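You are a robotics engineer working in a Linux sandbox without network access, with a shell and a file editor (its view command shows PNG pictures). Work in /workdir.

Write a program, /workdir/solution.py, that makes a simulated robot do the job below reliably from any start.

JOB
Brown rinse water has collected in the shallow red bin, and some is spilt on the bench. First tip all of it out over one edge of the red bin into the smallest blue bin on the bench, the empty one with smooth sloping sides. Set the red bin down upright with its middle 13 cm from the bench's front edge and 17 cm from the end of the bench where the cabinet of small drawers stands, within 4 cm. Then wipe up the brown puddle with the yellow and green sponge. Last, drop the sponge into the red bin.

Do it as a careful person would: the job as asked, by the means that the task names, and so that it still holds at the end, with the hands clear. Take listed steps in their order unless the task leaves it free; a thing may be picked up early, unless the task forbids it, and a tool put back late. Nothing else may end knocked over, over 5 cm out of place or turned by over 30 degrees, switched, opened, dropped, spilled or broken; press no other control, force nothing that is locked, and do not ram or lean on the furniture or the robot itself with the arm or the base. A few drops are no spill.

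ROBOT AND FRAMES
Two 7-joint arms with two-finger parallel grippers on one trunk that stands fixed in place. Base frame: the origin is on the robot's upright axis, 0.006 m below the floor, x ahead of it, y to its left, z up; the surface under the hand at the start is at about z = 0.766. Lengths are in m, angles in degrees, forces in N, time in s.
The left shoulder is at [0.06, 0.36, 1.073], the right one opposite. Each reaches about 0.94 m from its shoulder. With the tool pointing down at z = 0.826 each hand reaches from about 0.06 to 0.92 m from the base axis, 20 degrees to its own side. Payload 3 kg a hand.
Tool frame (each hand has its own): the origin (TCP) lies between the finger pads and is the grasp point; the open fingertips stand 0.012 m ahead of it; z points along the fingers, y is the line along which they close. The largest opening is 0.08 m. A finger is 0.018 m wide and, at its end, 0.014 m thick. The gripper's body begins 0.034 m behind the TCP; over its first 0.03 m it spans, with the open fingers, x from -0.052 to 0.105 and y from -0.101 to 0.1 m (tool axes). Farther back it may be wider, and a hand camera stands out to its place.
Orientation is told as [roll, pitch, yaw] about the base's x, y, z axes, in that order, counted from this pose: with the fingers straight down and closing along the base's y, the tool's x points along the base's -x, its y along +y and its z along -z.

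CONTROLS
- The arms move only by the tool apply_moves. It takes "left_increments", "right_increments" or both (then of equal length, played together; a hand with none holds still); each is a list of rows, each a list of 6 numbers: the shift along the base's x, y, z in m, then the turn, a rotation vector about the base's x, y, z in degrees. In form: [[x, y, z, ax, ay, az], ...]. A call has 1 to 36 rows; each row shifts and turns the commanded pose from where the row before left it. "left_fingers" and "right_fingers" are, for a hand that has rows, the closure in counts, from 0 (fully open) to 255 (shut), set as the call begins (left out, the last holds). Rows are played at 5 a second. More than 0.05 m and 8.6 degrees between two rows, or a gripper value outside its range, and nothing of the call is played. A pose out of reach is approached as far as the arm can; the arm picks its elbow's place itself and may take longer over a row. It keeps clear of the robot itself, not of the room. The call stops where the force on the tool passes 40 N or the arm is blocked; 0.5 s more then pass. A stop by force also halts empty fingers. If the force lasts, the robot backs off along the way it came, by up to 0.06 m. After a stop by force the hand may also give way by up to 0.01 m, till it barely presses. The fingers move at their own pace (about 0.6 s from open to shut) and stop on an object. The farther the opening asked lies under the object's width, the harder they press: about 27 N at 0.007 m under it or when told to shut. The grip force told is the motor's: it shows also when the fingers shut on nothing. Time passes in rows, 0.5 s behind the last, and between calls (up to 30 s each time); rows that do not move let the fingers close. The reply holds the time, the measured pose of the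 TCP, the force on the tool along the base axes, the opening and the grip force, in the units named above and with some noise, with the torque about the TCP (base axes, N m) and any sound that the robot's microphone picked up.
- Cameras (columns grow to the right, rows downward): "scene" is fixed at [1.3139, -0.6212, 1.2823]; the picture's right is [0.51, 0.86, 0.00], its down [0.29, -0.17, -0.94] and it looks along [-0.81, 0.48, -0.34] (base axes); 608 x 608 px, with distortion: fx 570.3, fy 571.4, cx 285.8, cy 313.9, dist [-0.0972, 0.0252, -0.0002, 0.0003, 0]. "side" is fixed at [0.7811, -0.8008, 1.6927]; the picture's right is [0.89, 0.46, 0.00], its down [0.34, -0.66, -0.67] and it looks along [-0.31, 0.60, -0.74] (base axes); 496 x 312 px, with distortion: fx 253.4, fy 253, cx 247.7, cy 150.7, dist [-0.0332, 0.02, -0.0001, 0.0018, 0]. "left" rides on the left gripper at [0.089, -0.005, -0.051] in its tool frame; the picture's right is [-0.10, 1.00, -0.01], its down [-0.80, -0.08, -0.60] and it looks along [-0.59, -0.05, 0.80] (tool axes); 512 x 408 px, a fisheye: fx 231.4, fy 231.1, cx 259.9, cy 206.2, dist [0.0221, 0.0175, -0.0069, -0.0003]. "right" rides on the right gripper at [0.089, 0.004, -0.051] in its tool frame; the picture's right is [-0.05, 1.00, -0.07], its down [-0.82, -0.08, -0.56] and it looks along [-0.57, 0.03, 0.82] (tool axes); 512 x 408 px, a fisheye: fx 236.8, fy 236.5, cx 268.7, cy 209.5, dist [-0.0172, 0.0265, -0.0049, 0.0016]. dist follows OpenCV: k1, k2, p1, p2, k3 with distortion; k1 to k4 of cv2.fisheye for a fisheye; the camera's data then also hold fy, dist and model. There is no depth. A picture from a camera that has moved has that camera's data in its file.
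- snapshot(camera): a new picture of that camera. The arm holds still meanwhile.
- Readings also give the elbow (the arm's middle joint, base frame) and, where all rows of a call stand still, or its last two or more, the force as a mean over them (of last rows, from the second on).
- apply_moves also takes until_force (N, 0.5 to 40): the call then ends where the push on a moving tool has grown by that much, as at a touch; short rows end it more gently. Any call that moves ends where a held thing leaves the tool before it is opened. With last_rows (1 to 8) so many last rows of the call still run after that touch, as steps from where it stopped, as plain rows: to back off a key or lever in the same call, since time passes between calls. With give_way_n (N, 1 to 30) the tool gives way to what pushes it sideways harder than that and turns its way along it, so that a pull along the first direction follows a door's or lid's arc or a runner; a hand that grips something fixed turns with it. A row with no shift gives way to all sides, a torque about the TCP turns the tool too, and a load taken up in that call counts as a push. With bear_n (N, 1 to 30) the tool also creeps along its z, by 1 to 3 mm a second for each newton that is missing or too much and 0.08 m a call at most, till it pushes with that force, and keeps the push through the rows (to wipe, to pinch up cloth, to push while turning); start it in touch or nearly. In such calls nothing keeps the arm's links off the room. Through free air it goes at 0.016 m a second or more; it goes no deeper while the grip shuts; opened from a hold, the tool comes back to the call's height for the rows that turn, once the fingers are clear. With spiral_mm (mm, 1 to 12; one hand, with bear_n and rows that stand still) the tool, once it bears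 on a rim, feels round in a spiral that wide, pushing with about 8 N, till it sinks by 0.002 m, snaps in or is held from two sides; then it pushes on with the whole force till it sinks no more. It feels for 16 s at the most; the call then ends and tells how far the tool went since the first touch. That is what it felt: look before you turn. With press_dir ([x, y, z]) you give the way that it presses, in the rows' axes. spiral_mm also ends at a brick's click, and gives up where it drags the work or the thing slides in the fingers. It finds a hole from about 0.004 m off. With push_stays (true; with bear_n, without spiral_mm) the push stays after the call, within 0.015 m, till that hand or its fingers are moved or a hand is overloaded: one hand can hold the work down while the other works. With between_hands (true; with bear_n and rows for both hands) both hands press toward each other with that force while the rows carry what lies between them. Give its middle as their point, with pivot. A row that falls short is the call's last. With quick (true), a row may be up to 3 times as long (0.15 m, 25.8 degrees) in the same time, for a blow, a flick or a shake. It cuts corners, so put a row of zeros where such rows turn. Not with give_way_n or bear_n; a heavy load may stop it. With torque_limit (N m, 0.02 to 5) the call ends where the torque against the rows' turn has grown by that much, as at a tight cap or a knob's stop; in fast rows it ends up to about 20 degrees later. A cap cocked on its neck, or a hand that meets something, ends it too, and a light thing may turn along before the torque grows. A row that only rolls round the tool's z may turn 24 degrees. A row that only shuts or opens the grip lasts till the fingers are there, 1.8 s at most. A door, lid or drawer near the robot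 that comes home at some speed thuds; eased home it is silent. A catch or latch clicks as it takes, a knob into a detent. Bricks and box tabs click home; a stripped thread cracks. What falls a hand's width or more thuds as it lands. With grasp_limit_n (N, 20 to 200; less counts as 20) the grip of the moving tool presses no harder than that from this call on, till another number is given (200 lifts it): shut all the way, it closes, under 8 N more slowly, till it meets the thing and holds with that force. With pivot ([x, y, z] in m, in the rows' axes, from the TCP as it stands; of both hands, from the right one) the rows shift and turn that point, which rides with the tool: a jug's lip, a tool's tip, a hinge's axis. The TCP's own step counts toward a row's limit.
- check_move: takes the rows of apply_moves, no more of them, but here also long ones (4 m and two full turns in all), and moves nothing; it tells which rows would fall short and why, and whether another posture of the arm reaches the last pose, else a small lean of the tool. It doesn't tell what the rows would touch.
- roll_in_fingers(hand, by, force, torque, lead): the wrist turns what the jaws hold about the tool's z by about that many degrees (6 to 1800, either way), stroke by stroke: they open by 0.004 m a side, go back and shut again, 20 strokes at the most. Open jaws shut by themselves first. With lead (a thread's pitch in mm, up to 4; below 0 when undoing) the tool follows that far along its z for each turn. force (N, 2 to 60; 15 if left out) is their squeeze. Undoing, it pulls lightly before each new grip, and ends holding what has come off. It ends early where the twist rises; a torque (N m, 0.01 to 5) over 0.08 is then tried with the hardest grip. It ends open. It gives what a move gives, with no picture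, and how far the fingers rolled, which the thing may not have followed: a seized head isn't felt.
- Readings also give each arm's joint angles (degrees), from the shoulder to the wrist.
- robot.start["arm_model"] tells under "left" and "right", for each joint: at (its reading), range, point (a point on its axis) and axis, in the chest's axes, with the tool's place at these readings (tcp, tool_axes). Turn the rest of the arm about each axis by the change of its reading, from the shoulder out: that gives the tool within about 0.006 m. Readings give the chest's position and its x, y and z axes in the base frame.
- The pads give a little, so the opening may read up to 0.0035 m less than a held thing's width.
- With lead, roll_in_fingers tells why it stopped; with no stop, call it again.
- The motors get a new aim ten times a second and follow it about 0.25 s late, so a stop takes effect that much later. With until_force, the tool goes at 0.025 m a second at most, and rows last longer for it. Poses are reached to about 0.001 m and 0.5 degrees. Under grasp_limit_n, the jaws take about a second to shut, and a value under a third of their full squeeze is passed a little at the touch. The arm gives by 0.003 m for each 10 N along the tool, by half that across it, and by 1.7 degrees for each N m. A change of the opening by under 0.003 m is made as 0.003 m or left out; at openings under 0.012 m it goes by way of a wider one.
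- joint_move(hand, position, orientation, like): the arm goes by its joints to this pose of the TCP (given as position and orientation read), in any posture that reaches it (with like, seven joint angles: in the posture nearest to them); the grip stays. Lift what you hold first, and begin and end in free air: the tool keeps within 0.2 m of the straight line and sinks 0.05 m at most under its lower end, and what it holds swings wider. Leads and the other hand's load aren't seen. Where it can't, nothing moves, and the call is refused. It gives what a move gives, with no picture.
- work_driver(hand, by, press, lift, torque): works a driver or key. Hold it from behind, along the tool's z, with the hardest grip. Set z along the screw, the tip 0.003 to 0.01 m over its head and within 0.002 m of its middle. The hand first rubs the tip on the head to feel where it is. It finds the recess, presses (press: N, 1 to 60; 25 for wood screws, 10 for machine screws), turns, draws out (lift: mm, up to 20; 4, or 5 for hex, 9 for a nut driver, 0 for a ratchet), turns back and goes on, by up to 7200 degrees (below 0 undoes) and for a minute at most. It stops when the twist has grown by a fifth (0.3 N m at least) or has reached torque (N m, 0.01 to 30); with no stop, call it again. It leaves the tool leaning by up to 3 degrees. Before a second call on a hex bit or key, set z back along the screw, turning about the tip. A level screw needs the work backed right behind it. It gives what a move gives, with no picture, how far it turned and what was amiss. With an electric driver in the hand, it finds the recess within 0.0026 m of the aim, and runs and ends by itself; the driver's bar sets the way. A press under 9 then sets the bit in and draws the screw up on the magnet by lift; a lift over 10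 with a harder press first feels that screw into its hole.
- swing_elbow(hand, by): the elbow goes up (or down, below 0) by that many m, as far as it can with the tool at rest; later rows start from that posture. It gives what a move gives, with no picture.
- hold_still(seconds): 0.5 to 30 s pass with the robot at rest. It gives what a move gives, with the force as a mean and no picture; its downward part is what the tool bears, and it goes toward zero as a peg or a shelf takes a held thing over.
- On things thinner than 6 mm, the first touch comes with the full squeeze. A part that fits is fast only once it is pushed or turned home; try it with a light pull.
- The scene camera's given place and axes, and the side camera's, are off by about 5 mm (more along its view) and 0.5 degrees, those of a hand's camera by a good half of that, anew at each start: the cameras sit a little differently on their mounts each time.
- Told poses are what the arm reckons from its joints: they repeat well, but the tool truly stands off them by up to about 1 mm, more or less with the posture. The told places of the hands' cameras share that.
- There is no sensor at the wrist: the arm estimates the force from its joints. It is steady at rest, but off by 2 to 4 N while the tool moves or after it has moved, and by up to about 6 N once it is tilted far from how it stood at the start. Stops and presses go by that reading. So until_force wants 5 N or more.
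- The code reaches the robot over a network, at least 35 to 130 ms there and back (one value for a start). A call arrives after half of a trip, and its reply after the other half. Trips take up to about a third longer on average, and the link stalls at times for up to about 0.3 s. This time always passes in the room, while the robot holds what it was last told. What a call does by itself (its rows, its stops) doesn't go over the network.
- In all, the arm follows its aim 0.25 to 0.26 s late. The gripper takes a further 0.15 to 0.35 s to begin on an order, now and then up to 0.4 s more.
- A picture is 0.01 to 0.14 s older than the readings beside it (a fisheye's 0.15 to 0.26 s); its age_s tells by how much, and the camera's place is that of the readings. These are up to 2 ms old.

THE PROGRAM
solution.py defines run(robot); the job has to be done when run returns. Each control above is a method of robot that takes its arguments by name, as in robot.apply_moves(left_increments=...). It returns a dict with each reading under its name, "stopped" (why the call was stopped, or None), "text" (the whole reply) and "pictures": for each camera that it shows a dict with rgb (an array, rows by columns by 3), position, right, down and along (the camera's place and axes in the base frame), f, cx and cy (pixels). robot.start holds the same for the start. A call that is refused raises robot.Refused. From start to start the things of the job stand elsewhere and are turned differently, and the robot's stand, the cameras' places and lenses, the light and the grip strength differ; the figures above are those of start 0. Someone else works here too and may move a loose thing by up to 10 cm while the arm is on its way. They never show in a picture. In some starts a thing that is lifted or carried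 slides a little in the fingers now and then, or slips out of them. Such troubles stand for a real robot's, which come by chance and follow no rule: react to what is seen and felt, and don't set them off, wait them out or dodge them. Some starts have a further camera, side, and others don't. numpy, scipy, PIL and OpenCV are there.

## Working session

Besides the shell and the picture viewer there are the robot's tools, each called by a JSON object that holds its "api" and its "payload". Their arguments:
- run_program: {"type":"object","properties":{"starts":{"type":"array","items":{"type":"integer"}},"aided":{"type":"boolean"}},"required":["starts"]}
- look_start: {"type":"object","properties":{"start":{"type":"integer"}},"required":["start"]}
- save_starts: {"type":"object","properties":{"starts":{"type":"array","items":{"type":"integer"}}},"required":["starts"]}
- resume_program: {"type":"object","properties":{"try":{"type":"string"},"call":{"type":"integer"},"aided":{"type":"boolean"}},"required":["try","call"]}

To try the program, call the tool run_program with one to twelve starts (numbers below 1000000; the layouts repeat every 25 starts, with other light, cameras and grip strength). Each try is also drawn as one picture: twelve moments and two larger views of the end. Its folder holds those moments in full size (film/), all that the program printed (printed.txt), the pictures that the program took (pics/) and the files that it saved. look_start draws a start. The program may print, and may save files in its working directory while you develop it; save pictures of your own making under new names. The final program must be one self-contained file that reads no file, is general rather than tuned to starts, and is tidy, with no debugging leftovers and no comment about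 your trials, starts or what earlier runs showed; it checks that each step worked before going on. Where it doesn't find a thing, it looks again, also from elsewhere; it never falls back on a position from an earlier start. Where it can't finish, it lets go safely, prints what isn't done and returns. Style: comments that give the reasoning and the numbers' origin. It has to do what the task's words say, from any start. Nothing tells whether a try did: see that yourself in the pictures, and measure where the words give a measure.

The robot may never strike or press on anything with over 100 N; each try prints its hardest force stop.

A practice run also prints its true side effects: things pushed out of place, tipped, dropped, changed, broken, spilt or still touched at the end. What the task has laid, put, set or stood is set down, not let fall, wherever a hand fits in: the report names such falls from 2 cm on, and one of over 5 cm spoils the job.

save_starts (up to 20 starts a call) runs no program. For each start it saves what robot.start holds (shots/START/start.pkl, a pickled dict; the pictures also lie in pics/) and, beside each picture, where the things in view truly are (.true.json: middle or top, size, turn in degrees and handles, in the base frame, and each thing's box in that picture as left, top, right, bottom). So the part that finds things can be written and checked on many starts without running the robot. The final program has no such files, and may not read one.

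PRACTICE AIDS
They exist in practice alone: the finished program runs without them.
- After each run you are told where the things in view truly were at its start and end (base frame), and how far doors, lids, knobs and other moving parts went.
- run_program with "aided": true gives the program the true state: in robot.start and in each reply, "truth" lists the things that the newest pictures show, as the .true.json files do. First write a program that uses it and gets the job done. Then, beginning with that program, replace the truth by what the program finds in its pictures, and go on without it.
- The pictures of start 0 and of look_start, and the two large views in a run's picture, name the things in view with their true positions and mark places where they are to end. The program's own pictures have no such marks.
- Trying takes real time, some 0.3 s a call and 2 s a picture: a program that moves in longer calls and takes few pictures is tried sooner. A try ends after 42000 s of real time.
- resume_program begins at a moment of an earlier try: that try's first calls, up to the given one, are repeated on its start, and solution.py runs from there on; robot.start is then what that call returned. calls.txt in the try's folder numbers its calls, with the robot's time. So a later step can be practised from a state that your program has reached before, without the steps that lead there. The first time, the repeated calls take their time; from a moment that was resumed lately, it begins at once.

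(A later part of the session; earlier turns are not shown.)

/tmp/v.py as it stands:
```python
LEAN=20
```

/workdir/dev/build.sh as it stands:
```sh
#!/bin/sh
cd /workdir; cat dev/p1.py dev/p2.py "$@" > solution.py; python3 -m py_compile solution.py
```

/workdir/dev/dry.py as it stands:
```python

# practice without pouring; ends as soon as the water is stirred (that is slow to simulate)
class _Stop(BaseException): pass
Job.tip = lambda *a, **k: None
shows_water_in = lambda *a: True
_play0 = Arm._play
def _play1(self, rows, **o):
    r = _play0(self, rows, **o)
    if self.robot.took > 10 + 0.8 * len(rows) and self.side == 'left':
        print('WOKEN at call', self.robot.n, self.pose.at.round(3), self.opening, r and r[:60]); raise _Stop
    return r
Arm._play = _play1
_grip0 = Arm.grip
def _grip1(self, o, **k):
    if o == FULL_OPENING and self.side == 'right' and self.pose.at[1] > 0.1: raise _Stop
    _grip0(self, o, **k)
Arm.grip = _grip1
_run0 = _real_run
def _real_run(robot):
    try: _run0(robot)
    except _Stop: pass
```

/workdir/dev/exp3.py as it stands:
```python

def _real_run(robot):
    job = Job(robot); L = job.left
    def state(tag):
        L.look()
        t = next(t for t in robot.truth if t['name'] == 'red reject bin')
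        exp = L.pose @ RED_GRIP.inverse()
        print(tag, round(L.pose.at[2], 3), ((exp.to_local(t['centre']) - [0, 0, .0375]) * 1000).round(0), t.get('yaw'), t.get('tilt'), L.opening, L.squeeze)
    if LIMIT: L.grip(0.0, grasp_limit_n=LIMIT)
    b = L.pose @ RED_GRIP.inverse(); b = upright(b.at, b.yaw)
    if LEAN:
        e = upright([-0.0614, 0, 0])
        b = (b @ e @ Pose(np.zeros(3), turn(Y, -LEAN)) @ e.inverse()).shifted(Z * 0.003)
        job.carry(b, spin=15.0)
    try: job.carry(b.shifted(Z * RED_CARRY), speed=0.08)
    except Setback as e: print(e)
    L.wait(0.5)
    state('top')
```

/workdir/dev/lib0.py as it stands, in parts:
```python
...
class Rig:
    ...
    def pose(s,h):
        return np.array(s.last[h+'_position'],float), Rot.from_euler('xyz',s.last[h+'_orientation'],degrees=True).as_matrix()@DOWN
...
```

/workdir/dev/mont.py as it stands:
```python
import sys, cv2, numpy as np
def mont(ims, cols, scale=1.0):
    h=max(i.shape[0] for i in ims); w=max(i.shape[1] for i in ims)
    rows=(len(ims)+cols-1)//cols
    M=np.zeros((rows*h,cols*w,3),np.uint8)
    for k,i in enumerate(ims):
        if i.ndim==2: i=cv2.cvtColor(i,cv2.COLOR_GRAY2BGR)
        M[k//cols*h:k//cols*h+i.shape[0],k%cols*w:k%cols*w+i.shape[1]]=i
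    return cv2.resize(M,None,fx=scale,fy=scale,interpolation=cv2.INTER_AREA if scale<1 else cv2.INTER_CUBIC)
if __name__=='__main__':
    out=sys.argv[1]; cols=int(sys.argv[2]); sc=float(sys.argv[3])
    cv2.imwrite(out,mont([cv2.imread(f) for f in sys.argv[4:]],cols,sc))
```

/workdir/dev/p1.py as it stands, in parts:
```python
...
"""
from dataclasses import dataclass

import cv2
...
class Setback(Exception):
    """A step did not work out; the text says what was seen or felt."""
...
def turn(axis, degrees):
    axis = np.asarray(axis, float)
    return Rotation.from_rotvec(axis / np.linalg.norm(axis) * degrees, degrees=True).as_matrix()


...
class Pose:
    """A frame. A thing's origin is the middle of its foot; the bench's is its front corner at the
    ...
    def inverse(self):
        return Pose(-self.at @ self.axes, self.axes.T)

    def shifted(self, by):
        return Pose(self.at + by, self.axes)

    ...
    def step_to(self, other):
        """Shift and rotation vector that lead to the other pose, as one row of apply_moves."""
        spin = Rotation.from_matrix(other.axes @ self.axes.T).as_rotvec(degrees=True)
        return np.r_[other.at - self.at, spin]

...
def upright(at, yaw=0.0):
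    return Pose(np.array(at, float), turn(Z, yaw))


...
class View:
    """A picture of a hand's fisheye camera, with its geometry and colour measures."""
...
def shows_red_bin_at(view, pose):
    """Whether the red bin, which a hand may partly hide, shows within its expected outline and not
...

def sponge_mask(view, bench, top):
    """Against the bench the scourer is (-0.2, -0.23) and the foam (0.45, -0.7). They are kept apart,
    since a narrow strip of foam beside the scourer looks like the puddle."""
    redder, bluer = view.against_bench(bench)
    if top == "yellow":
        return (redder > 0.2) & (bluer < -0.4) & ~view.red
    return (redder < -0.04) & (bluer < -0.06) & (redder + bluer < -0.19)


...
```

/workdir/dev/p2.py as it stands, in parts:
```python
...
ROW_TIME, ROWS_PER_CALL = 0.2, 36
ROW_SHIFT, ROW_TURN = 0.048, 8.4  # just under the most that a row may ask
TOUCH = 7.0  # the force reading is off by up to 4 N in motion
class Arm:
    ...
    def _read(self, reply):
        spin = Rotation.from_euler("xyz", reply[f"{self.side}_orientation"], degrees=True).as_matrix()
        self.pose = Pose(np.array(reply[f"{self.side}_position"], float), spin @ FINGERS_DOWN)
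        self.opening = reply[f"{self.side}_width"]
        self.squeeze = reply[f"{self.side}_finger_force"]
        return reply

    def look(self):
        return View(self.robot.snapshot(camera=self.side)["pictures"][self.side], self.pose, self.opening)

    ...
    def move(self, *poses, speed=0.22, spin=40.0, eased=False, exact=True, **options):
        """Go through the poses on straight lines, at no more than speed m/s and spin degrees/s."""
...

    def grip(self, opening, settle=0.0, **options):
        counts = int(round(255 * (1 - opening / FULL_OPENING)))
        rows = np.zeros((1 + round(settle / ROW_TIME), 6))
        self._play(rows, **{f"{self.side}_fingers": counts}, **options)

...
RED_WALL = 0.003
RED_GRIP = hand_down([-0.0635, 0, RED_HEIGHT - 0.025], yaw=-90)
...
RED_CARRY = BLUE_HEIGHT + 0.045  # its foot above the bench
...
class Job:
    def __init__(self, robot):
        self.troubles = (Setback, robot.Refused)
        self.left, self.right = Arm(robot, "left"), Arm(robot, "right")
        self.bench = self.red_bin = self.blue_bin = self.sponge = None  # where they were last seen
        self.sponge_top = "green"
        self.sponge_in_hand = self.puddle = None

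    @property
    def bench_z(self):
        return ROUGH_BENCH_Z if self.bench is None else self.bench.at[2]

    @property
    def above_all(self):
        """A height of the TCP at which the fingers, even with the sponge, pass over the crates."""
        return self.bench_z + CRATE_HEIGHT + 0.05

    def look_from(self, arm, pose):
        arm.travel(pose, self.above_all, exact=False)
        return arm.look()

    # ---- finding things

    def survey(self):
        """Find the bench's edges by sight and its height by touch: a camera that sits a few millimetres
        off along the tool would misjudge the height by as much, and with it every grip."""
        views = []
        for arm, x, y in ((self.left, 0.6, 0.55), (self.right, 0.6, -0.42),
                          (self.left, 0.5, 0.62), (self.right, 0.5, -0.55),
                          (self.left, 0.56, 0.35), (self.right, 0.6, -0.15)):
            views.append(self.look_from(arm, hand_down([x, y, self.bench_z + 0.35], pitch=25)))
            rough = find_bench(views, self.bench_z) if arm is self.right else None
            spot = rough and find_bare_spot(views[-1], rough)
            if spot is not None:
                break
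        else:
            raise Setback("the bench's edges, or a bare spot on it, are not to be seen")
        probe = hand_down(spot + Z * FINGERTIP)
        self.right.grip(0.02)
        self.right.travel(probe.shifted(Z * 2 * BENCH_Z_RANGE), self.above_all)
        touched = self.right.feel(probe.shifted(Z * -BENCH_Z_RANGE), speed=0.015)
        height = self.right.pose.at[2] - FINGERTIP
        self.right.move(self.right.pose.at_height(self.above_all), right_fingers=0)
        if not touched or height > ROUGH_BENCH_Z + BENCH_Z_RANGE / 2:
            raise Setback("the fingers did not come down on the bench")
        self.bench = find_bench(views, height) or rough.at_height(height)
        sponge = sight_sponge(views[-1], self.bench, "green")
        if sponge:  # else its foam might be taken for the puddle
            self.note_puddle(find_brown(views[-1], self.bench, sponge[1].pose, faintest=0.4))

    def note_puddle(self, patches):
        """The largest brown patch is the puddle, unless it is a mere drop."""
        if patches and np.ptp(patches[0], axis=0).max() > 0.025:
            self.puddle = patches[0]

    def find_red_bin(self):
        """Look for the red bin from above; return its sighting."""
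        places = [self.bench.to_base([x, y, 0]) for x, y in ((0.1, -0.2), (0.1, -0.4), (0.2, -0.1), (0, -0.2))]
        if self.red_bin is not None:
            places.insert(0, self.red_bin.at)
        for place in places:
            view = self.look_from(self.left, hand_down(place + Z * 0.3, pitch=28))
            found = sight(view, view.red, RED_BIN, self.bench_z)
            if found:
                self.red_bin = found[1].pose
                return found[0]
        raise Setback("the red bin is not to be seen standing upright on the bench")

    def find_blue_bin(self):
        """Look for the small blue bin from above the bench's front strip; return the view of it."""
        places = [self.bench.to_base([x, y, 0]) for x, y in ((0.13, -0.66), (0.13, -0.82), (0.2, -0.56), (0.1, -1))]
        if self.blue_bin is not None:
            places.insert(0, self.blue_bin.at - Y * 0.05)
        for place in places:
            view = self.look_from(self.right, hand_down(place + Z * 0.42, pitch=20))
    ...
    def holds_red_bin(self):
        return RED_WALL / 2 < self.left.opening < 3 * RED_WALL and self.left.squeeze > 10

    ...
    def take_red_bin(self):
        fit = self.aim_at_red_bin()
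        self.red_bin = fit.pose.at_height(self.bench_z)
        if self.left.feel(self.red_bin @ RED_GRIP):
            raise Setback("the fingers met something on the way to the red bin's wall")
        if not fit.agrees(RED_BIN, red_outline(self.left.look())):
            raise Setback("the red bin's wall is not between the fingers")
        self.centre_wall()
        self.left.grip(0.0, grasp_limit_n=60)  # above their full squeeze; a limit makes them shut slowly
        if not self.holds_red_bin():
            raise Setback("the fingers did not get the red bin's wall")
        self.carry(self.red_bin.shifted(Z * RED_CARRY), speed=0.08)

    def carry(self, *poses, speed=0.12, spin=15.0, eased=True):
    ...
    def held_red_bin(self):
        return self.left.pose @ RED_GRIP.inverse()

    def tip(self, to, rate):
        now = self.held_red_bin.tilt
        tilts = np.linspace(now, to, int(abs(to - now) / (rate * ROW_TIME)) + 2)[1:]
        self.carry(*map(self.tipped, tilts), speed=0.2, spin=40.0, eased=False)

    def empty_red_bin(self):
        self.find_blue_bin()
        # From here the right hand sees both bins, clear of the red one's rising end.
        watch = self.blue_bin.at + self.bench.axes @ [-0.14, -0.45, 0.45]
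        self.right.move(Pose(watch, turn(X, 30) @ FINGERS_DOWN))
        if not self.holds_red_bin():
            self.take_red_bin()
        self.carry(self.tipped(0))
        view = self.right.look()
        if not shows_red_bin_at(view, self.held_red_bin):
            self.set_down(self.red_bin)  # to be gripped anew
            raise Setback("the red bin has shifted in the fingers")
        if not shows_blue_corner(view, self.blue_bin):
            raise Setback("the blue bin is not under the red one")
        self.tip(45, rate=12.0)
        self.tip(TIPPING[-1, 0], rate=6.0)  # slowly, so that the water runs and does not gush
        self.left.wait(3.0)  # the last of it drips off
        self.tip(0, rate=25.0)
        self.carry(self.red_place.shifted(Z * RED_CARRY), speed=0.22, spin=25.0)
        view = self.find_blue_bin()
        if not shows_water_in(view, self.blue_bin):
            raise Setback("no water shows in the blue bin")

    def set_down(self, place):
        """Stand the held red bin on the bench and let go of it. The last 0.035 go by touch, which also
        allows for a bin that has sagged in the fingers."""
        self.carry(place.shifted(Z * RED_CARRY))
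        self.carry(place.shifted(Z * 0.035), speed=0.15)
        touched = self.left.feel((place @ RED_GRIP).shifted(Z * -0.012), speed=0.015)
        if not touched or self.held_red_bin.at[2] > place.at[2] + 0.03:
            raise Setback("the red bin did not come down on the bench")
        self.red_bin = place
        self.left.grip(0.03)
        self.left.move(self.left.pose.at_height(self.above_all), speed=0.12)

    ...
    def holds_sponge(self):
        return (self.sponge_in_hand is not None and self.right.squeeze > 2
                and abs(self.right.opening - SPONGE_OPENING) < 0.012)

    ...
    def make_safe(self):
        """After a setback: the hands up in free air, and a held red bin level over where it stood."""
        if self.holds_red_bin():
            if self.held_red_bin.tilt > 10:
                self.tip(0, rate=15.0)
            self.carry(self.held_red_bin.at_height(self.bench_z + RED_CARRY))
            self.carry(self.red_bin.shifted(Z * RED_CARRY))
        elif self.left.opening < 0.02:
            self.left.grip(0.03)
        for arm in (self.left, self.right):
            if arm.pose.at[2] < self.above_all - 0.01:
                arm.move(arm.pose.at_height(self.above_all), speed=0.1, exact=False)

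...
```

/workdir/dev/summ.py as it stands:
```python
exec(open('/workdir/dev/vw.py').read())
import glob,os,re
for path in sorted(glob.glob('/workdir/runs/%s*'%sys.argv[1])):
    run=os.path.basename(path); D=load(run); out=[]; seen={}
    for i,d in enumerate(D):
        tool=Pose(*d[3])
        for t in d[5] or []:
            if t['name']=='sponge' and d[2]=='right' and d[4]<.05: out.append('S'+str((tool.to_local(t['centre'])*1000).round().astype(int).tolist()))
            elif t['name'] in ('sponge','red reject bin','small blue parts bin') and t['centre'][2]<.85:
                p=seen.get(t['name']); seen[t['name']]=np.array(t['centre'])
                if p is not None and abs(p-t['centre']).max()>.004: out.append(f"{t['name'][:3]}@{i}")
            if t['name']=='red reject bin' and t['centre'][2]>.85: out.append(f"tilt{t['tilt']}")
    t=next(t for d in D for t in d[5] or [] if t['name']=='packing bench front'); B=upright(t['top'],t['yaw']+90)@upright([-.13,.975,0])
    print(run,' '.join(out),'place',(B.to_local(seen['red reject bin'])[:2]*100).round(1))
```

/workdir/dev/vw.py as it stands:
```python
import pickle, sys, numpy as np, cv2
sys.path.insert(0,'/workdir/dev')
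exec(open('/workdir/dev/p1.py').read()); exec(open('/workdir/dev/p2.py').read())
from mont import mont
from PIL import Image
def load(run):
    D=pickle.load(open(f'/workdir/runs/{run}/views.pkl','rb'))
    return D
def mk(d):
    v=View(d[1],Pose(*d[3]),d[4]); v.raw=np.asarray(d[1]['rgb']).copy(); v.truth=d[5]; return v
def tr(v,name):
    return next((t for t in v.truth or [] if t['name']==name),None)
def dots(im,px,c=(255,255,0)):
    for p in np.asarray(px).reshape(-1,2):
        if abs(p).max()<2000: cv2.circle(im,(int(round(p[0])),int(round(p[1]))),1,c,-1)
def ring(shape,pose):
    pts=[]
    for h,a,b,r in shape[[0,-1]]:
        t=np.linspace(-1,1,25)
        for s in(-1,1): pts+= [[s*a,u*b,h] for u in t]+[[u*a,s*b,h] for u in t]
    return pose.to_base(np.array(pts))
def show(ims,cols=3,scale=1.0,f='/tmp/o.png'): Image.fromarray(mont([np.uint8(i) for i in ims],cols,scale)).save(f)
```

```bash
cd /workdir && tail -4 runs/018_start100/log.txt | cut -c1-260; grep -n -B2 -A4 "left the tool" runs/018_start105/log.txt | sed 's/q \[[^]]*\]//' | cut -c1-210; python3 dev/summ.py 018; grep -h real runs/018*/log.txt | tr '\n' ' '; python3 -c "
exec(open('dev/vw.py').read())
im=Image.open('runs/018_start100/film.png'); im.crop((0,600,1280,1000)).save('/tmp/o.png')"
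```

```text
24 t=40.2 (1) empty>take>centre_wall l [0.489, 0.2499, 0.8154] [-0.1, 0.1, -84.6] F [-0.4, -1.4, 0.2] w 0.0106 g 0.0 q [11, 14, 3, 148, -2, 19, -69]  
25 t=41.3 (1) empty>take l [0.4888, 0.2498, 0.8146] [-0.1, 0.0, -84.6] F [-1.3, -1.4, 0.2] w 0.0031 g 27.8 q [11, 14, 3, 148, -2, 18, -69]  
26 t=45.5 (123) empty>take l [0.4913, 0.2498, 0.9887] [-0.1, 0.0, -84.5] F [-0.6, -1.4, -4.1] w 0.0029 g 28.5 q [11, -11, 4, 144, 1, 47, -71]  
real 159
67-45 wipe>takeS>aim_atS snap right view 12
68-46 t=84.2 (4) wipe>takeS r [0.5564, -0.5787, 0.7907] [0.0, 0.0, 55.1] F [-1.6, -1.6, 1.8] w 0.0798 g 0.2   
69:47 t=86.4 (6) wipe>takeS r [0.5565, -0.5784, 0.7929] [-0.2, -0.1, 55.2] F [-1.2, -2.2, 1.9] w 0.0386 g 6.2  STOP stopped in row 4 (right hand): the held thing left the tool; the commanded pose is now the mea
70:48 t=87.3 (3) wipe>takeS r [0.5571, -0.5786, 0.8212] [-0.1, 0.0, 55.2] F [-1.6, -1.0, -1.1] w 0.0361 g 6.8  STOP stopped in row 2 (right hand): the held thing left the tool; the commanded pose is now the mea
71-49 t=89.7 (7) make_safe r [0.5564, -0.5787, 0.9834] [-0.2, 0.0, 55.2] F [-0.4, -0.7, -0.4] w 0.0361 g 6.5   
72-50 t=92.0 (7) wipe>look_at_puddle>look_for_brown r [0.5053, -0.2755, 0.9835] [0.0, 0.0, 87.4] F [-1.7, -0.7, 0.0] w 0.0361 g 6.9   
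73-51 wipe>look_at_puddle>look_for_brown snap right view 13
74-      TRUE sponge [0.505, -0.276, 0.968] None None
--
77-53 t=95.0 (5) wipe>wipe_over r [0.5783, -0.3347, 0.8076] [0.0, 0.1, 87.6] F [-2.6, -0.7, 0.4] w 0.0361 g 7.4   
78-54 t=97.6 (10) wipe>wipe_over r [0.5788, -0.3344, 0.7896] [-0.1, -0.1, 87.5] F [-2.3, -2.1, 3.3] w 0.0381 g 7.3   
79:55 t=99.3 (6) wipe>wipe_over r [0.5459, -0.3337, 0.79] [-0.4, -0.3, 87.5] F [-0.1, -2.3, 3.0] w 0.037 g 7.9  STOP stopped in row 4 (right hand): the held thing left the tool; the commanded pose is now the me
80:56 t=100.0 (2) make_safe r [0.5445, -0.3337, 0.8024] [-0.3, -0.3, 87.4] F [-1.1, -1.9, -0.9] w 0.0381 g 6.1  STOP stopped in row 1 (right hand): the held thing left the tool; the commanded pose is now the me
81-57 t=102.5 (7) make_safe r [0.5441, -0.3337, 0.9835] [-0.4, -0.3, 87.5] F [-1.3, -0.7, -1.2] w 0.0372 g 6.5   
82-58 t=103.8 (4) wipe>look_at_puddle>look_for_brown r [0.5045, -0.276, 0.983] [-0.2, 0.1, 87.4] F [-0.6, -2.2, 0.5] w 0.0372 g 6.5   
83-59 wipe>look_at_puddle>look_for_brown snap right view 14
84-      TRUE sponge [0.505, -0.277, 0.967] None None
018_start100  place [ 10.6 -27. ]
018_start101 tilt0 tilt0 red@9 S[1, 0, 16] S[0, 0, 17] place [ 11.8 -17.6]
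018_start102 tilt0 tilt0 red@9 S[1, 0, 15] S[1, 0, 15] place [ 11.5 -16.8]
018_start103 tilt0 tilt1 red@9 S[1, 0, 15] S[1, 0, 16] place [ 12.  -16.7]
018_start104 tilt0 tilt1 red@9 S[1, 0, 16] S[1, 0, 16] place [ 13.1 -16.5]
018_start105 tilt0 tilt0 red@9 S[1, 0, 16] S[1, 0, 16] S[1, 0, 16] place [ 12.7 -17.4]
018_start106 tilt0 tilt0 red@9 S[1, 0, 16] S[1, 0, 16] place [ 11.9 -16.4]
018_start107 tilt0 tilt0 red@9 S[1, 0, 16] S[2, 0, 16] place [ 12.5 -17.3]
018_start108 tilt0 tilt0 red@9 S[1, 0, 17] S[1, 0, 18] place [ 11.9 -16.6]
018_start109 tilt0 tilt0 red@9 S[2, -1, 15] S[3, 0, 16] place [ 12.1 -17.3]
018_start110 tilt0 tilt0 red@9 S[-1, 0, 15] S[-1, -1, 15] place [ 11.8 -17.2]
018_start112 tilt0 tilt0 red@9 S[1, 0, 16] S[1, 0, 16] place [ 11.3 -17.2]
real 159 real 213 real 218 real 220 real 231 real 256 real 215 real 221 real 212 real 224 real 239 real 222 
```

View /tmp/o.png

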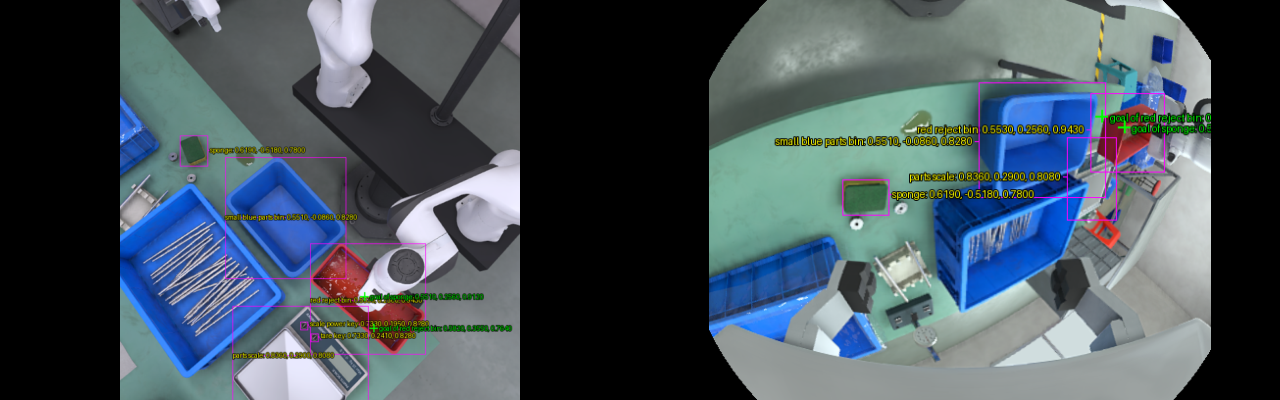

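```bash
cd /workdir && cat > dev/exp5.py <<'EOF'

def _real_run(robot):
    job = Job(robot); L = job.left
    L.look()
    print(next(t for t in robot.truth if t['name'] == 'red reject bin'))
    job.right.look()
    robot.snapshot(camera='scene')
EOF
sh dev/build.sh dev/dbg.py dev/exp5.py
```

```text
(no output)
```

{"api": "resume_program", "payload": {"try": "runs/018_start100", "call": 26, "aided": true}}

```text
start 100: the program ran to its end; ended at 46 s after 3 calls; force stops 0; side effects: reject bin is still touched; sponge was laid on the spill, not wiped over it; picture: runs/019_start100/film.png
truly, at the start (base frame, m): red reject bin middle [0.555, 0.256, 0.801], turned 95.0 degrees; small blue parts bin middle [0.551, -0.086, 0.828], turned -92.0 degrees; packing bench front top [0.542, -0.449, 0.764], turned -93.0 degrees; sponge middle [0.619, -0.518, 0.78]
truly, at the end (base frame, m): red reject bin middle [0.553, 0.256, 0.943], turned 95.0 degrees; small blue parts bin middle [0.551, -0.086, 0.828], turned -92.0 degrees; packing bench front top [0.542, -0.449, 0.764], turned -93.0 degrees; sponge middle [0.619, -0.518, 0.78]; tare key middle [0.733, 0.241, 0.828], slid to -0.0 (shut 0.0, open 0.002); scale power key middle [0.733, 0.195, 0.828], slid to -0.0 (shut 0.0, open 0.002); parts scale middle [0.836, 0.29, 0.808], turned -91.0 degrees
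truly, parts that move: tare key slides from 0 (shut) to 2 (open) mm: -0 at the start, -0 to -0 on the way, -0 at the end; scale power key slides from 0 (shut) to 2 (open) mm: -0 at the start, -0 to -0 on the way, -0 at the end
{'name': 'red reject bin', 'centre': [0.553, 0.256, 0.943], 'size': [0.29, 0.13, 0.075], 'yaw': 95.0, 'tilt': 3, 'foot_top_z': [0.902, 0.983]}
```

```bash
cd /workdir && ls runs/019_start100/pics | grep png | tr '\n' ' '; python3 -c "
exec(open('dev/vw.py').read())
import glob
fs=sorted(glob.glob('runs/019_start100/pics/*.png'))[-3:]
ims=[cv2.resize(np.array(Image.open(f).convert('RGB')),(640,510)) for f in fs]+[cv2.resize(np.array(load('018_start100')[-1][1]['rgb']),(640,510))]
show(ims,2)"
```

```text
035_left.png 036_right.png 037_scene.png 
```

View /tmp/o.png

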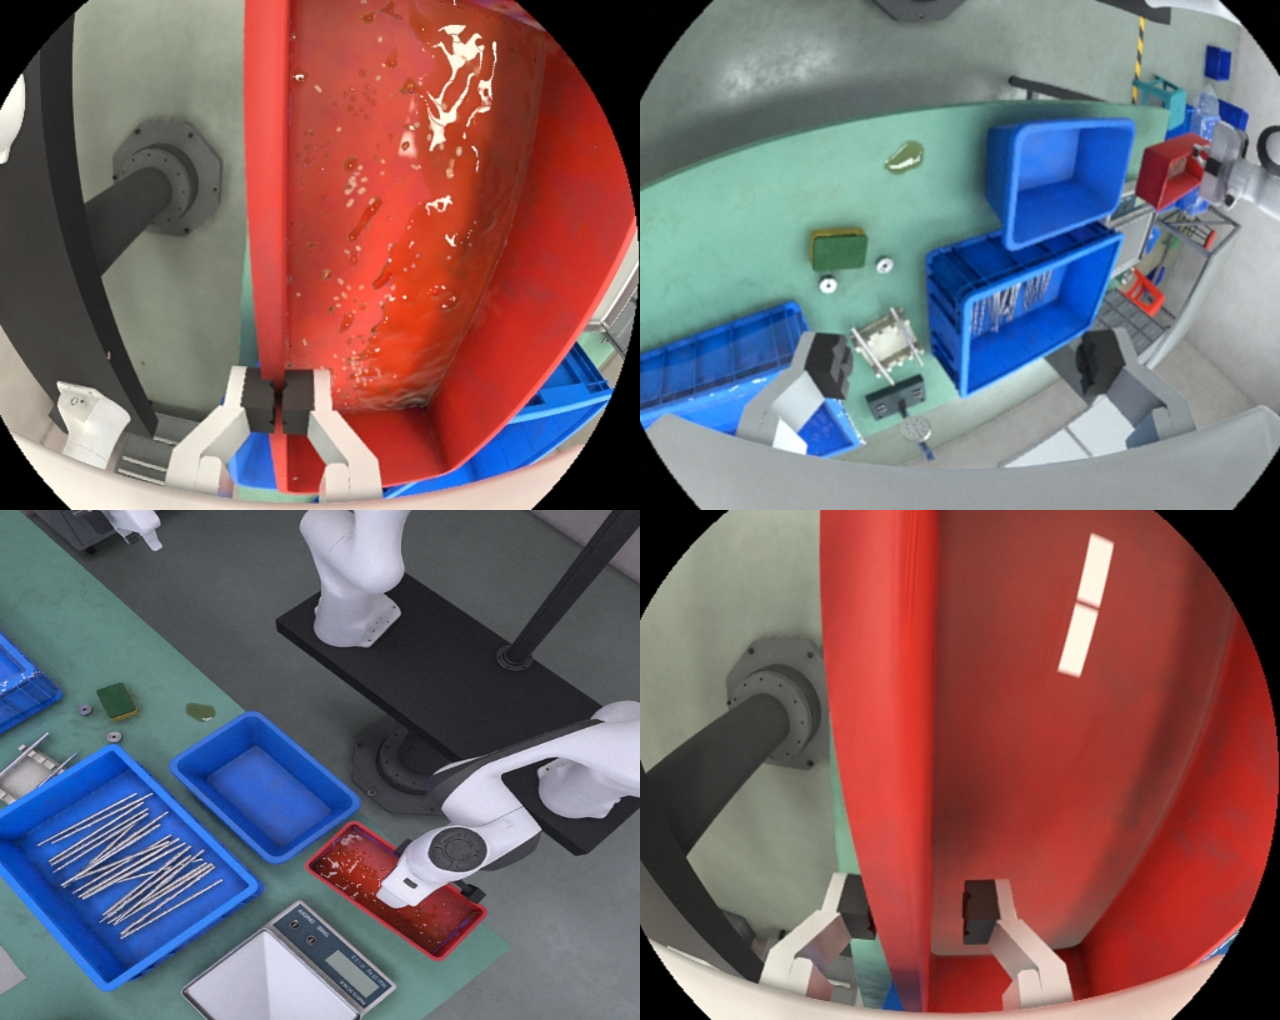

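```bash
cd /workdir && cat > /tmp/t.py <<'EOF'
exec(open('dev/vw.py').read())
def red(rgb):
    l=np.log(cv2.GaussianBlur(np.asarray(rgb,np.float32),(0,0),.8)+8); return l[...,0]-l[...,1]>.45
def ch(a,b):
    A,B=ndimage.binary_fill_holes(red(a)),ndimage.binary_fill_holes(red(b))
    d=ndimage.binary_opening(A!=B,iterations=2)
    return round(d.sum()/A.sum(),3), round((d&A).sum()/A.sum(),3)
D=load('013_start84'); ref=D[0][1]['rgb']
print([ch(ref,d[1]['rgb']) for d in D[1:]])
print('lean',ch(ref,load('015_start84')[0][1]['rgb']))
ims=[np.array(Image.open(f'runs/003_start0/pics/{n:03d}_left.png').convert('RGB')) for n in (10,13,17,21,24,27,33,36,41)]
print([ch(ims[0],i) for i in ims[1:]])
print('100',ch(load('018_start100')[-1][1]['rgb'],load('019_start100')[0][1]['rgb']), ch(ims[0],load('019_start100')[0][1]['rgb']))
EOF
python3 /tmp/t.py; printf 'LIMIT=0\nLEAN=10\n' > /tmp/v.py; sh dev/build.sh dev/dbg.py dev/exp3.py /tmp/v.py
```

```text
[(np.float64(0.0), np.float64(0.0)), (np.float64(0.001), np.float64(0.0)), (np.float64(0.003), np.float64(0.003)), (np.float64(0.003), np.float64(0.001)), (np.float64(0.342), np.float64(0.239)), (np.float64(0.016), np.float64(0.013)), (np.float64(0.017), np.float64(0.014)), (np.float64(0.018), np.float64(0.015))]
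lean (np.float64(0.004), np.float64(0.003))
[(np.float64(0.015), np.float64(0.009)), (np.float64(0.043), np.float64(0.001)), (np.float64(0.086), np.float64(0.004)), (np.float64(0.108), np.float64(0.008)), (np.float64(0.125), np.float64(0.008)), (np.float64(0.09), np.float64(0.009)), (np.float64(0.09), np.float64(0.009)), (np.float64(0.051), np.float64(0.001))]
100 (np.float64(0.268), np.float64(0.238)) (np.float64(0.494), np.float64(0.136))
```

{"api": "resume_program", "payload": {"try": "runs/012_start84", "call": 22, "aided": true}}

```text
start 84: the program ran to its end; ended at 42 s after 4 calls; force stops 0; side effects: reject bin is still touched; sponge was laid on the spill, not wiped over it; picture: runs/020_start84/film.png
truly, at the start (base frame, m): red reject bin middle [0.563, 0.344, 0.804], turned 110.0 degrees; small blue parts bin middle [0.581, -0.071, 0.832], turned -90.0 degrees; packing bench front top [0.563, -0.428, 0.767], turned -93.0 degrees; sponge middle [0.594, -0.538, 0.783]
truly, at the end (base frame, m): red reject bin middle [0.552, 0.341, 0.994], turned 109.0 degrees; small blue parts bin middle [0.581, -0.071, 0.832], turned -90.0 degrees; packing bench front top [0.563, -0.428, 0.767], turned -93.0 degrees; sponge middle [0.594, -0.538, 0.783]; ring gauge middle [0.694, -0.404, 0.774], turned -92.0 degrees; no-go ring gauge middle [0.722, -0.455, 0.774], turned -100.0 degrees; tare key middle [0.77, 0.264, 0.831], slid to -0.0 (shut 0.0, open 0.002); scale power key middle [0.78, 0.219, 0.831], slid to -0.0 (shut 0.0, open 0.002); steel shaft middle [0.868, -0.257, 0.785], turned -10.0 degrees; parts scale middle [0.859, 0.335, 0.812], turned -77.0 degrees; steel shaft middle [0.894, -0.278, 0.785], turned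 -9.0 degrees; steel shaft middle [0.937, -0.449, 0.799], turned 6.0 degrees; steel shaft middle [0.899, -0.238, 0.785], turned -3.0 degrees; nylon shaft rest middle [0.942, -0.494, 0.786], turned -84.0 degrees
truly, parts that move: tare key slides from 0 (shut) to 2 (open) mm: -0 at the start, -0 to -0 on the way, -0 at the end; scale power key slides from 0 (shut) to 2 (open) mm: -0 at the start, -0 to -0 on the way, -0 at the end
top 0.994 [ 0. -0.  1.] 109.0 10 0.0029 43.9
```

```bash
cd /workdir && cat > dev/exp6.py <<'EOF'

def _real_run(robot):
    job = Job(robot); L = job.left
    try: L.move(L.pose.shifted(Z * RED_CARRY), speed=0.08, eased=True, grasp_limit_n=200)
    except Setback as e: print(e)
    print(robot.took, L.opening, L.squeeze)
EOF
sh dev/build.sh dev/dbg.py dev/exp6.py
```

```text
(no output)
```

{"api": "resume_program", "payload": {"try": "runs/012_start84", "call": 22, "aided": true}}

```text
start 84: the program ran to its end; ended at 38 s after 1 calls; force stops 0; side effects: reject bin is still touched; sponge was laid on the spill, not wiped over it; picture: runs/021_start84/film.png
truly, at the start (base frame, m): red reject bin middle [0.563, 0.344, 0.804], turned 110.0 degrees; small blue parts bin middle [0.581, -0.071, 0.832], turned -90.0 degrees; packing bench front top [0.563, -0.428, 0.767], turned -93.0 degrees; sponge middle [0.594, -0.538, 0.783]
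truly, at the end (base frame, m): red reject bin middle [0.558, 0.343, 0.978], turned 110.0 degrees; small blue parts bin middle [0.581, -0.071, 0.832], turned -90.0 degrees; packing bench front top [0.563, -0.428, 0.767], turned -93.0 degrees; sponge middle [0.594, -0.538, 0.783]; ring gauge middle [0.694, -0.404, 0.774], turned -92.0 degrees; no-go ring gauge middle [0.722, -0.455, 0.774], turned -100.0 degrees; tare key middle [0.77, 0.264, 0.831], slid to -0.0 (shut 0.0, open 0.002); scale power key middle [0.78, 0.219, 0.831], slid to -0.0 (shut 0.0, open 0.002); parts scale middle [0.859, 0.335, 0.812], turned -77.0 degrees; steel shaft middle [0.868, -0.257, 0.785], turned -10.0 degrees; steel shaft middle [0.894, -0.278, 0.785], turned -9.0 degrees; steel shaft middle [0.937, -0.449, 0.799], turned 6.0 degrees; steel shaft middle [0.899, -0.238, 0.785], turned -3.0 degrees; nylon shaft rest middle [0.942, -0.494, 0.786], turned -84.0 degrees
truly, parts that move: tare key slides from 0 (shut) to 2 (open) mm: -0 at the start, -0 to -0 on the way, -0 at the end; scale power key slides from 0 (shut) to 2 (open) mm: -0 at the start, -0 to -0 on the way, -0 at the end
4.227702379226685 0.0029 44.0
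```

```bash
cd /workdir && sed -i 's/, grasp_limit_n=200//' dev/exp6.py && sh dev/build.sh dev/dbg.py dev/exp6.py
```

```text
(no output)
```

{"api": "resume_program", "payload": {"try": "runs/012_start84", "call": 22, "aided": true}}

```text
start 84: the program ran to its end; ended at 38 s after 1 calls; force stops 0; side effects: reject bin is still touched; sponge was laid on the spill, not wiped over it; picture: runs/022_start84/film.png
truly, at the start (base frame, m): red reject bin middle [0.563, 0.344, 0.804], turned 110.0 degrees; small blue parts bin middle [0.581, -0.071, 0.832], turned -90.0 degrees; packing bench front top [0.563, -0.428, 0.767], turned -93.0 degrees; sponge middle [0.594, -0.538, 0.783]
truly, at the end (base frame, m): red reject bin middle [0.558, 0.343, 0.978], turned 110.0 degrees; small blue parts bin middle [0.581, -0.071, 0.832], turned -90.0 degrees; packing bench front top [0.563, -0.428, 0.767], turned -93.0 degrees; sponge middle [0.594, -0.538, 0.783]; ring gauge middle [0.694, -0.404, 0.774], turned -92.0 degrees; no-go ring gauge middle [0.722, -0.455, 0.774], turned -100.0 degrees; tare key middle [0.77, 0.264, 0.831], slid to -0.0 (shut 0.0, open 0.002); scale power key middle [0.78, 0.219, 0.831], slid to -0.0 (shut 0.0, open 0.002); parts scale middle [0.859, 0.335, 0.812], turned -77.0 degrees; steel shaft middle [0.868, -0.257, 0.785], turned -10.0 degrees; steel shaft middle [0.894, -0.278, 0.785], turned -9.0 degrees; steel shaft middle [0.937, -0.449, 0.799], turned 6.0 degrees; steel shaft middle [0.899, -0.238, 0.785], turned -3.0 degrees; nylon shaft rest middle [0.942, -0.494, 0.786], turned -84.0 degrees
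truly, parts that move: tare key slides from 0 (shut) to 2 (open) mm: -0 at the start, -0 to -0 on the way, -0 at the end; scale power key slides from 0 (shut) to 2 (open) mm: -0 at the start, -0 to -0 on the way, -0 at the end
4.345382452011108 0.0029 44.0
```

```bash
cd /workdir && sed -i 's/eased=True/eased=True, grasp_limit_n=60/' dev/exp6.py && sh dev/build.sh dev/dbg.py dev/exp6.py
```

```text
(no output)
```

{"api": "resume_program", "payload": {"try": "runs/012_start84", "call": 22, "aided": true}}

```text
start 84: the program ran to its end; ended at 38 s after 1 calls; force stops 0; side effects: reject bin is still touched; sponge was laid on the spill, not wiped over it; picture: runs/023_start84/film.png
truly, at the start (base frame, m): red reject bin middle [0.563, 0.344, 0.804], turned 110.0 degrees; small blue parts bin middle [0.581, -0.071, 0.832], turned -90.0 degrees; packing bench front top [0.563, -0.428, 0.767], turned -93.0 degrees; sponge middle [0.594, -0.538, 0.783]
truly, at the end (base frame, m): red reject bin middle [0.558, 0.343, 0.978], turned 110.0 degrees; small blue parts bin middle [0.581, -0.071, 0.832], turned -90.0 degrees; packing bench front top [0.563, -0.428, 0.767], turned -93.0 degrees; sponge middle [0.594, -0.538, 0.783]; ring gauge middle [0.694, -0.404, 0.774], turned -92.0 degrees; no-go ring gauge middle [0.722, -0.455, 0.774], turned -100.0 degrees; tare key middle [0.77, 0.264, 0.831], slid to -0.0 (shut 0.0, open 0.002); scale power key middle [0.78, 0.219, 0.831], slid to -0.0 (shut 0.0, open 0.002); parts scale middle [0.859, 0.335, 0.812], turned -77.0 degrees; steel shaft middle [0.868, -0.257, 0.785], turned -10.0 degrees; steel shaft middle [0.894, -0.278, 0.785], turned -9.0 degrees; steel shaft middle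 [0.937, -0.449, 0.799], turned 6.0 degrees; steel shaft middle [0.899, -0.238, 0.785], turned -3.0 degrees; nylon shaft rest middle [0.942, -0.494, 0.786], turned -84.0 degrees
truly, parts that move: tare key slides from 0 (shut) to 2 (open) mm: -0 at the start, -0 to -0 on the way, -0 at the end; scale power key slides from 0 (shut) to 2 (open) mm: -0 at the start, -0 to -0 on the way, -0 at the end
4.315592527389526 0.0029 44.0
```

```bash
cd /workdir && cat > dev/exp7.py <<'EOF'

def _real_run(robot):
    job = Job(robot); L = job.left
    job.survey()
    carry = job.carry
    job.carry = lambda *a, **k: None
    job.take_red_bin()
    b = job.red_bin
    try:
        if LEAN:
            e = upright([-0.0614, 0, 0])
            b = (b @ e @ Pose(np.zeros(3), turn(Y, -LEAN)) @ e.inverse()).shifted(Z * 0.002)
            carry(b, spin=15.0)
        L.move(b.shifted(Z * RED_CARRY) @ RED_GRIP, speed=0.08, eased=True, grasp_limit_n=LIMIT)
    except Setback as e: print(e)
    print(round(robot.took), L.pose.at.round(3), L.opening, L.squeeze)
EOF
printf 'LIMIT=200\nLEAN=0\n' > /tmp/v.py; sh dev/build.sh dev/dbg.py dev/exp7.py /tmp/v.py
```

```text
(no output)
```

{"api": "run_program", "payload": {"starts": [84,85,100], "aided": true}}

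```text
start 84: the program ran to its end; ended at 36 s after 23 calls; force stops 0; side effects: sponge was laid on the spill, not wiped over it; picture: runs/024_start84/film.png
truly, at the start (base frame, m): red reject bin middle [0.563, 0.344, 0.804], turned 110.0 degrees; small blue parts bin middle [0.581, -0.071, 0.832], turned -90.0 degrees; packing bench front top [0.563, -0.428, 0.767], turned -93.0 degrees; sponge middle [0.594, -0.538, 0.783]
truly, at the end (base frame, m): red reject bin middle [0.554, 0.34, 0.804], turned 110.0 degrees; small blue parts bin middle [0.581, -0.071, 0.832], turned -90.0 degrees; packing bench front top [0.563, -0.428, 0.767], turned -93.0 degrees; sponge middle [0.594, -0.538, 0.783]; ring gauge middle [0.694, -0.404, 0.774], turned -92.0 degrees; no-go ring gauge middle [0.722, -0.455, 0.774], turned -100.0 degrees; tare key middle [0.77, 0.264, 0.831], slid to -0.0 (shut 0.0, open 0.002); scale power key middle [0.78, 0.219, 0.831], slid to -0.0 (shut 0.0, open 0.002); parts scale middle [0.859, 0.335, 0.812], turned -77.0 degrees; steel shaft middle [0.868, -0.257, 0.785], turned -10.0 degrees; steel shaft middle [0.894, -0.278, 0.785], turned -9.0 degrees; steel shaft middle [0.937, -0.449, 0.799], turned 6.0 degrees; steel shaft middle [0.899, -0.238, 0.785], turned -3.0 degrees; nylon shaft rest middle [0.942, -0.494, 0.786], turned -84.0 degrees
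truly, parts that move: tare key slides from 0 (shut) to 2 (open) mm: -0 at the start, -0 to -0 on the way, -0 at the end; scale power key slides from 0 (shut) to 2 (open) mm: -0 at the start, -0 to -0 on the way, -0 at the end
the left hand stopped in row 9 (left hand): the held thing left the tool; the commanded pose is now the measured one
18 [0.502 0.322 0.898] 0.0 33.7

start 85: the program ran to its end; ended at 40 s after 23 calls; force stops 0; side effects: reject bin is still touched; sponge was laid on the spill, not wiped over it; picture: runs/024_start85/film.png
truly, at the start (base frame, m): red reject bin middle [0.593, 0.371, 0.789], turned 96.0 degrees; small blue parts bin middle [0.601, 0.008, 0.817], turned -79.0 degrees; packing bench front top [0.638, -0.346, 0.752], turned -85.0 degrees; sponge middle [0.713, -0.406, 0.768]
truly, at the end (base frame, m): red reject bin middle [0.592, 0.371, 0.963], turned 96.0 degrees; small blue parts bin middle [0.601, 0.008, 0.817], turned -79.0 degrees; packing bench front top [0.638, -0.346, 0.752], turned -85.0 degrees; sponge middle [0.713, -0.406, 0.768]; no-go ring gauge middle [0.803, -0.437, 0.759], turned -70.0 degrees; ring gauge middle [0.831, -0.326, 0.759], turned -75.0 degrees; parts scale middle [0.873, 0.439, 0.797], turned -107.0 degrees
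truly, parts that move: tare key slides from 0 (shut) to 2 (open) mm: -0 at the start, -0 to -0 on the way, -0 at the end; scale power key slides from 0 (shut) to 2 (open) mm: -0 at the start, -0 to -0 on the way, -0 at the end
5 [0.529 0.364 0.977] 0.0031 23.9

start 100: the program ran to its end; ended at 39 s after 23 calls; force stops 0; side effects: reject bin is still touched; sponge was laid on the spill, not wiped over it; picture: runs/024_start100/film.png
truly, at the start (base frame, m): red reject bin middle [0.555, 0.256, 0.801], turned 95.0 degrees; small blue parts bin middle [0.551, -0.086, 0.828], turned -92.0 degrees; packing bench front top [0.542, -0.449, 0.764], turned -93.0 degrees; sponge middle [0.619, -0.518, 0.78]
truly, at the end (base frame, m): red reject bin middle [0.555, 0.256, 0.975], turned 96.0 degrees; small blue parts bin middle [0.551, -0.086, 0.828], turned -92.0 degrees; packing bench front top [0.542, -0.449, 0.764], turned -93.0 degrees; sponge middle [0.619, -0.518, 0.78]; ring gauge middle [0.689, -0.441, 0.77], turned -137.0 degrees; no-go ring gauge middle [0.687, -0.554, 0.77], turned -126.0 degrees; tare key middle [0.733, 0.241, 0.828], slid to -0.0 (shut 0.0, open 0.002); scale power key middle [0.733, 0.195, 0.828], slid to -0.0 (shut 0.0, open 0.002); steel shaft middle [0.895, -0.43, 0.796], turned 10.0 degrees; steel shaft middle [0.845, -0.275, 0.782], turned -10.0 degrees; parts scale middle [0.836, 0.29, 0.808], turned -91.0 degrees; steel shaft middle [0.871, -0.295, 0.782], turned -8.0 degrees; nylon shaft rest middle [0.903, -0.475, 0.782], turned -80.0 degrees; dull steel blank middle [0.911, -0.519, 0.797], turned 10.0 degrees; steel shaft middle [0.876, -0.256, 0.782], turned -3.0 degrees; steel shaft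 middle [0.879, -0.24, 0.782], turned -5.0 degrees
truly, parts that move: tare key slides from 0 (shut) to 2 (open) mm: -0 at the start, -0 to -0 on the way, -0 at the end; scale power key slides from 0 (shut) to 2 (open) mm: -0 at the start, -0 to -0 on the way, -0 at the end
5 [0.492 0.249 0.989] 0.0031 27.6
```

```bash
cd /workdir && python3 - <<'EOF'
p='dev/p2.py'; s=open(p).read()
def rep(old,new):
    global s
    assert s.count(old)==1,(s.count(old),old); s=s.replace(old,new)
def between(a,b,new):
    global s
    i=s.index(a); j=s.index(b,i); s=s[:i]+new+s[j:]

between("    def look(self):","    def grip(self","""    @property
    def holds(self):
        \"\"\"Empty fingers either shut fully, or stop at the opening asked and press on nothing.\"\"\"
        return self.opening > 0.0015 and self.squeeze > 2

    def look(self):
        return View(self.robot.snapshot(camera=self.side)["pictures"][self.side], self.pose, self.opening)

    def wait(self, seconds):
        self._read(self.robot.hold_still(seconds=seconds))

    def _play(self, rows, **options):
        \"\"\"Play the rows; return why they were stopped, or None, and how many were played before that.\"\"\"
        played = 0
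        for part in np.array_split(np.array(rows), -(-len(rows) // ROWS_PER_CALL)):
            reply = self._read(self.robot.apply_moves(**{f"{self.side}_increments": part.tolist()}, **options))
            if reply["stopped"]:
                row = re.search(r"row (\\d+)", reply["stopped"])
                return reply["stopped"], played + (int(row[1]) - 1 if row else 0)
            played += len(part)
        return None, played

    def _legs(self, poses, speed, spin, eased):
        \"\"\"For each pose, the rows that lead to it from the one before.\"\"\"
        shift, swing = min(speed * ROW_TIME, ROW_SHIFT), min(spin * ROW_TIME, ROW_TURN)
        legs = []
        for last, pose in zip([self.pose, *poses], poses):
            step = last.step_to(pose)
            count = max(np.linalg.norm(step[:3]) / shift, np.linalg.norm(step[3:]) / swing, 1e-6)
            if eased:  # half a cosine, whose middle is pi / 2 times as fast as its mean
                count = min(int(np.ceil(count * np.pi / 2)), ROWS_PER_CALL)  # a second call would jerk
                done = (1 - np.cos(np.linspace(0, np.pi, count + 1))) / 2
            else:
                done = np.linspace(0, 1, int(np.ceil(count)) + 1)
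            legs.append(np.diff(done)[:, None] * step)
        return legs

    def move(self, *poses, speed=0.22, spin=40.0, eased=False, exact=True, **options):
        \"\"\"Go through the poses on straight lines, at no more than speed m/s and spin degrees/s. The robot
        also stops for a held thing that has only stirred; while the fingers still feel it, go on.\"\"\"
        for _ in range(len(poses) + 5):
            legs = self._legs(poses, speed, spin, eased)
            stopped, played = self._play(np.concatenate(legs), **options)
            if not (stopped and "left the tool" in stopped and self.holds):
                break
            passed = np.searchsorted(np.cumsum([len(leg) for leg in legs[:-1]]), played, side="right")
            poses = poses[passed:]
        if stopped:
            raise Setback(f"the {self.side} hand {stopped}")
        short = self.pose.step_to(poses[-1])
        if exact and (np.linalg.norm(short[:3]) > 0.015 or np.linalg.norm(short[3:]) > 5):
            raise Setback(f"the {self.side} hand did not get to {poses[-1].at.round(3)}")

    def feel(self, pose, speed=0.025):
        \"\"\"Go toward the pose, but only until something is touched; return whether that happened.\"\"\"
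        stopped, _ = self._play(self._legs([pose], speed, 10.0, False)[0], until_force=TOUCH)
        return bool(stopped)

""")
rep("return RED_WALL / 2 < self.left.opening < 3 * RED_WALL and self.left.squeeze > 10","return self.left.holds and self.left.opening < 3 * RED_WALL")
rep("""        return (self.sponge_in_hand is not None and self.right.squeeze > 2
""","""        return (self.sponge_in_hand is not None and self.right.holds
""")
rep("""        self.carry(self.red_bin.shifted(Z * RED_CARRY), speed=0.08)
""","""        self.as_gripped = self.left.look()
        self.carry(self.red_bin.shifted(Z * RED_CARRY), speed=0.08)
        self.check_seat()

    def check_seat(self, side_view=None):
        \"\"\"A red bin that has slid or turned in the fingers is put back, to be gripped anew.\"\"\"
        if not (shows_same_red(self.as_gripped, self.left.look())
                and (side_view is None or shows_red_bin_at(side_view, self.held_red_bin))):
            self.set_down(self.red_bin)
            raise Setback("the red bin has slid in the fingers")
""")
rep("""        if not shows_red_bin_at(view, self.held_red_bin):
            self.set_down(self.red_bin)  # to be gripped anew
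            raise Setback("the red bin has shifted in the fingers")
""","""        self.check_seat(view)
""")
rep("""        self.tip(0, rate=25.0)
""","""        self.tip(0, rate=25.0)
        self.check_seat(self.right.look())  # if it sits as before, it was tilted as far as the hand
""")
rep("self.sponge_in_hand = self.puddle = None","self.as_gripped = self.sponge_in_hand = self.puddle = None")
between("    def set_down(self","        self.red_bin = place\n","""    def set_down(self, place):
        \"\"\"Stand the held red bin on the bench and let go of it. The last 0.045 go by touch, since it may
        have slid down to the fingertips, by 0.037.\"\"\"
        self.carry(place.shifted(Z * RED_CARRY))
        self.carry(place.shifted(Z * 0.045), speed=0.15)
        touched = self.left.feel((place @ RED_GRIP).shifted(Z * -0.012), speed=0.015)
        if not touched or self.held_red_bin.at[2] > place.at[2] + 0.04:
            raise Setback("the red bin did not come down on the bench")
""")
rep("        elif self.left.opening < 0.02:\n","        elif self.left.holds:\n")
open(p,'w').write(s)

p='dev/p1.py'; s=open(p).read()
rep("from dataclasses import dataclass\n","import re\nfrom dataclasses import dataclass\n")
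rep("""def sponge_mask(view""","""def shows_same_red(before, after):
    \"\"\"Whether the red bin has kept its place in the picture of the hand that holds it. Sliding down, it
    looks smaller: by 1.5 % after 0.005, by over 10 % when it hangs at the fingertips.\"\"\"
    was, now = ndimage.binary_fill_holes(before.red), ndimage.binary_fill_holes(after.red)
    return ndimage.binary_opening(was & ~now, iterations=2).sum() < 0.05 * was.sum()


def sponge_mask(view""")
open(p,'w').write(s)
EOF
sh dev/build.sh dev/dbg.py dev/dry.py; grep -n "RED_CARRY" dev/p2.py
```

```text
111:RED_CARRY = BLUE_HEIGHT + 0.045  # its foot above the bench
117:TIPPING = np.array([[0, 0.03, RED_CARRY + RED_HEIGHT],
272:        self.carry(self.red_bin.shifted(Z * RED_CARRY), speed=0.08)
321:        self.carry(self.red_place.shifted(Z * RED_CARRY), speed=0.22, spin=25.0)
329:        self.carry(place.shifted(Z * RED_CARRY))
556:            self.carry(self.held_red_bin.at_height(self.bench_z + RED_CARRY))
557:            self.carry(self.red_bin.shifted(Z * RED_CARRY))
```

```bash
cd /workdir && sh dev/build.sh dev/dbg.py
```

```text
(no output)
```

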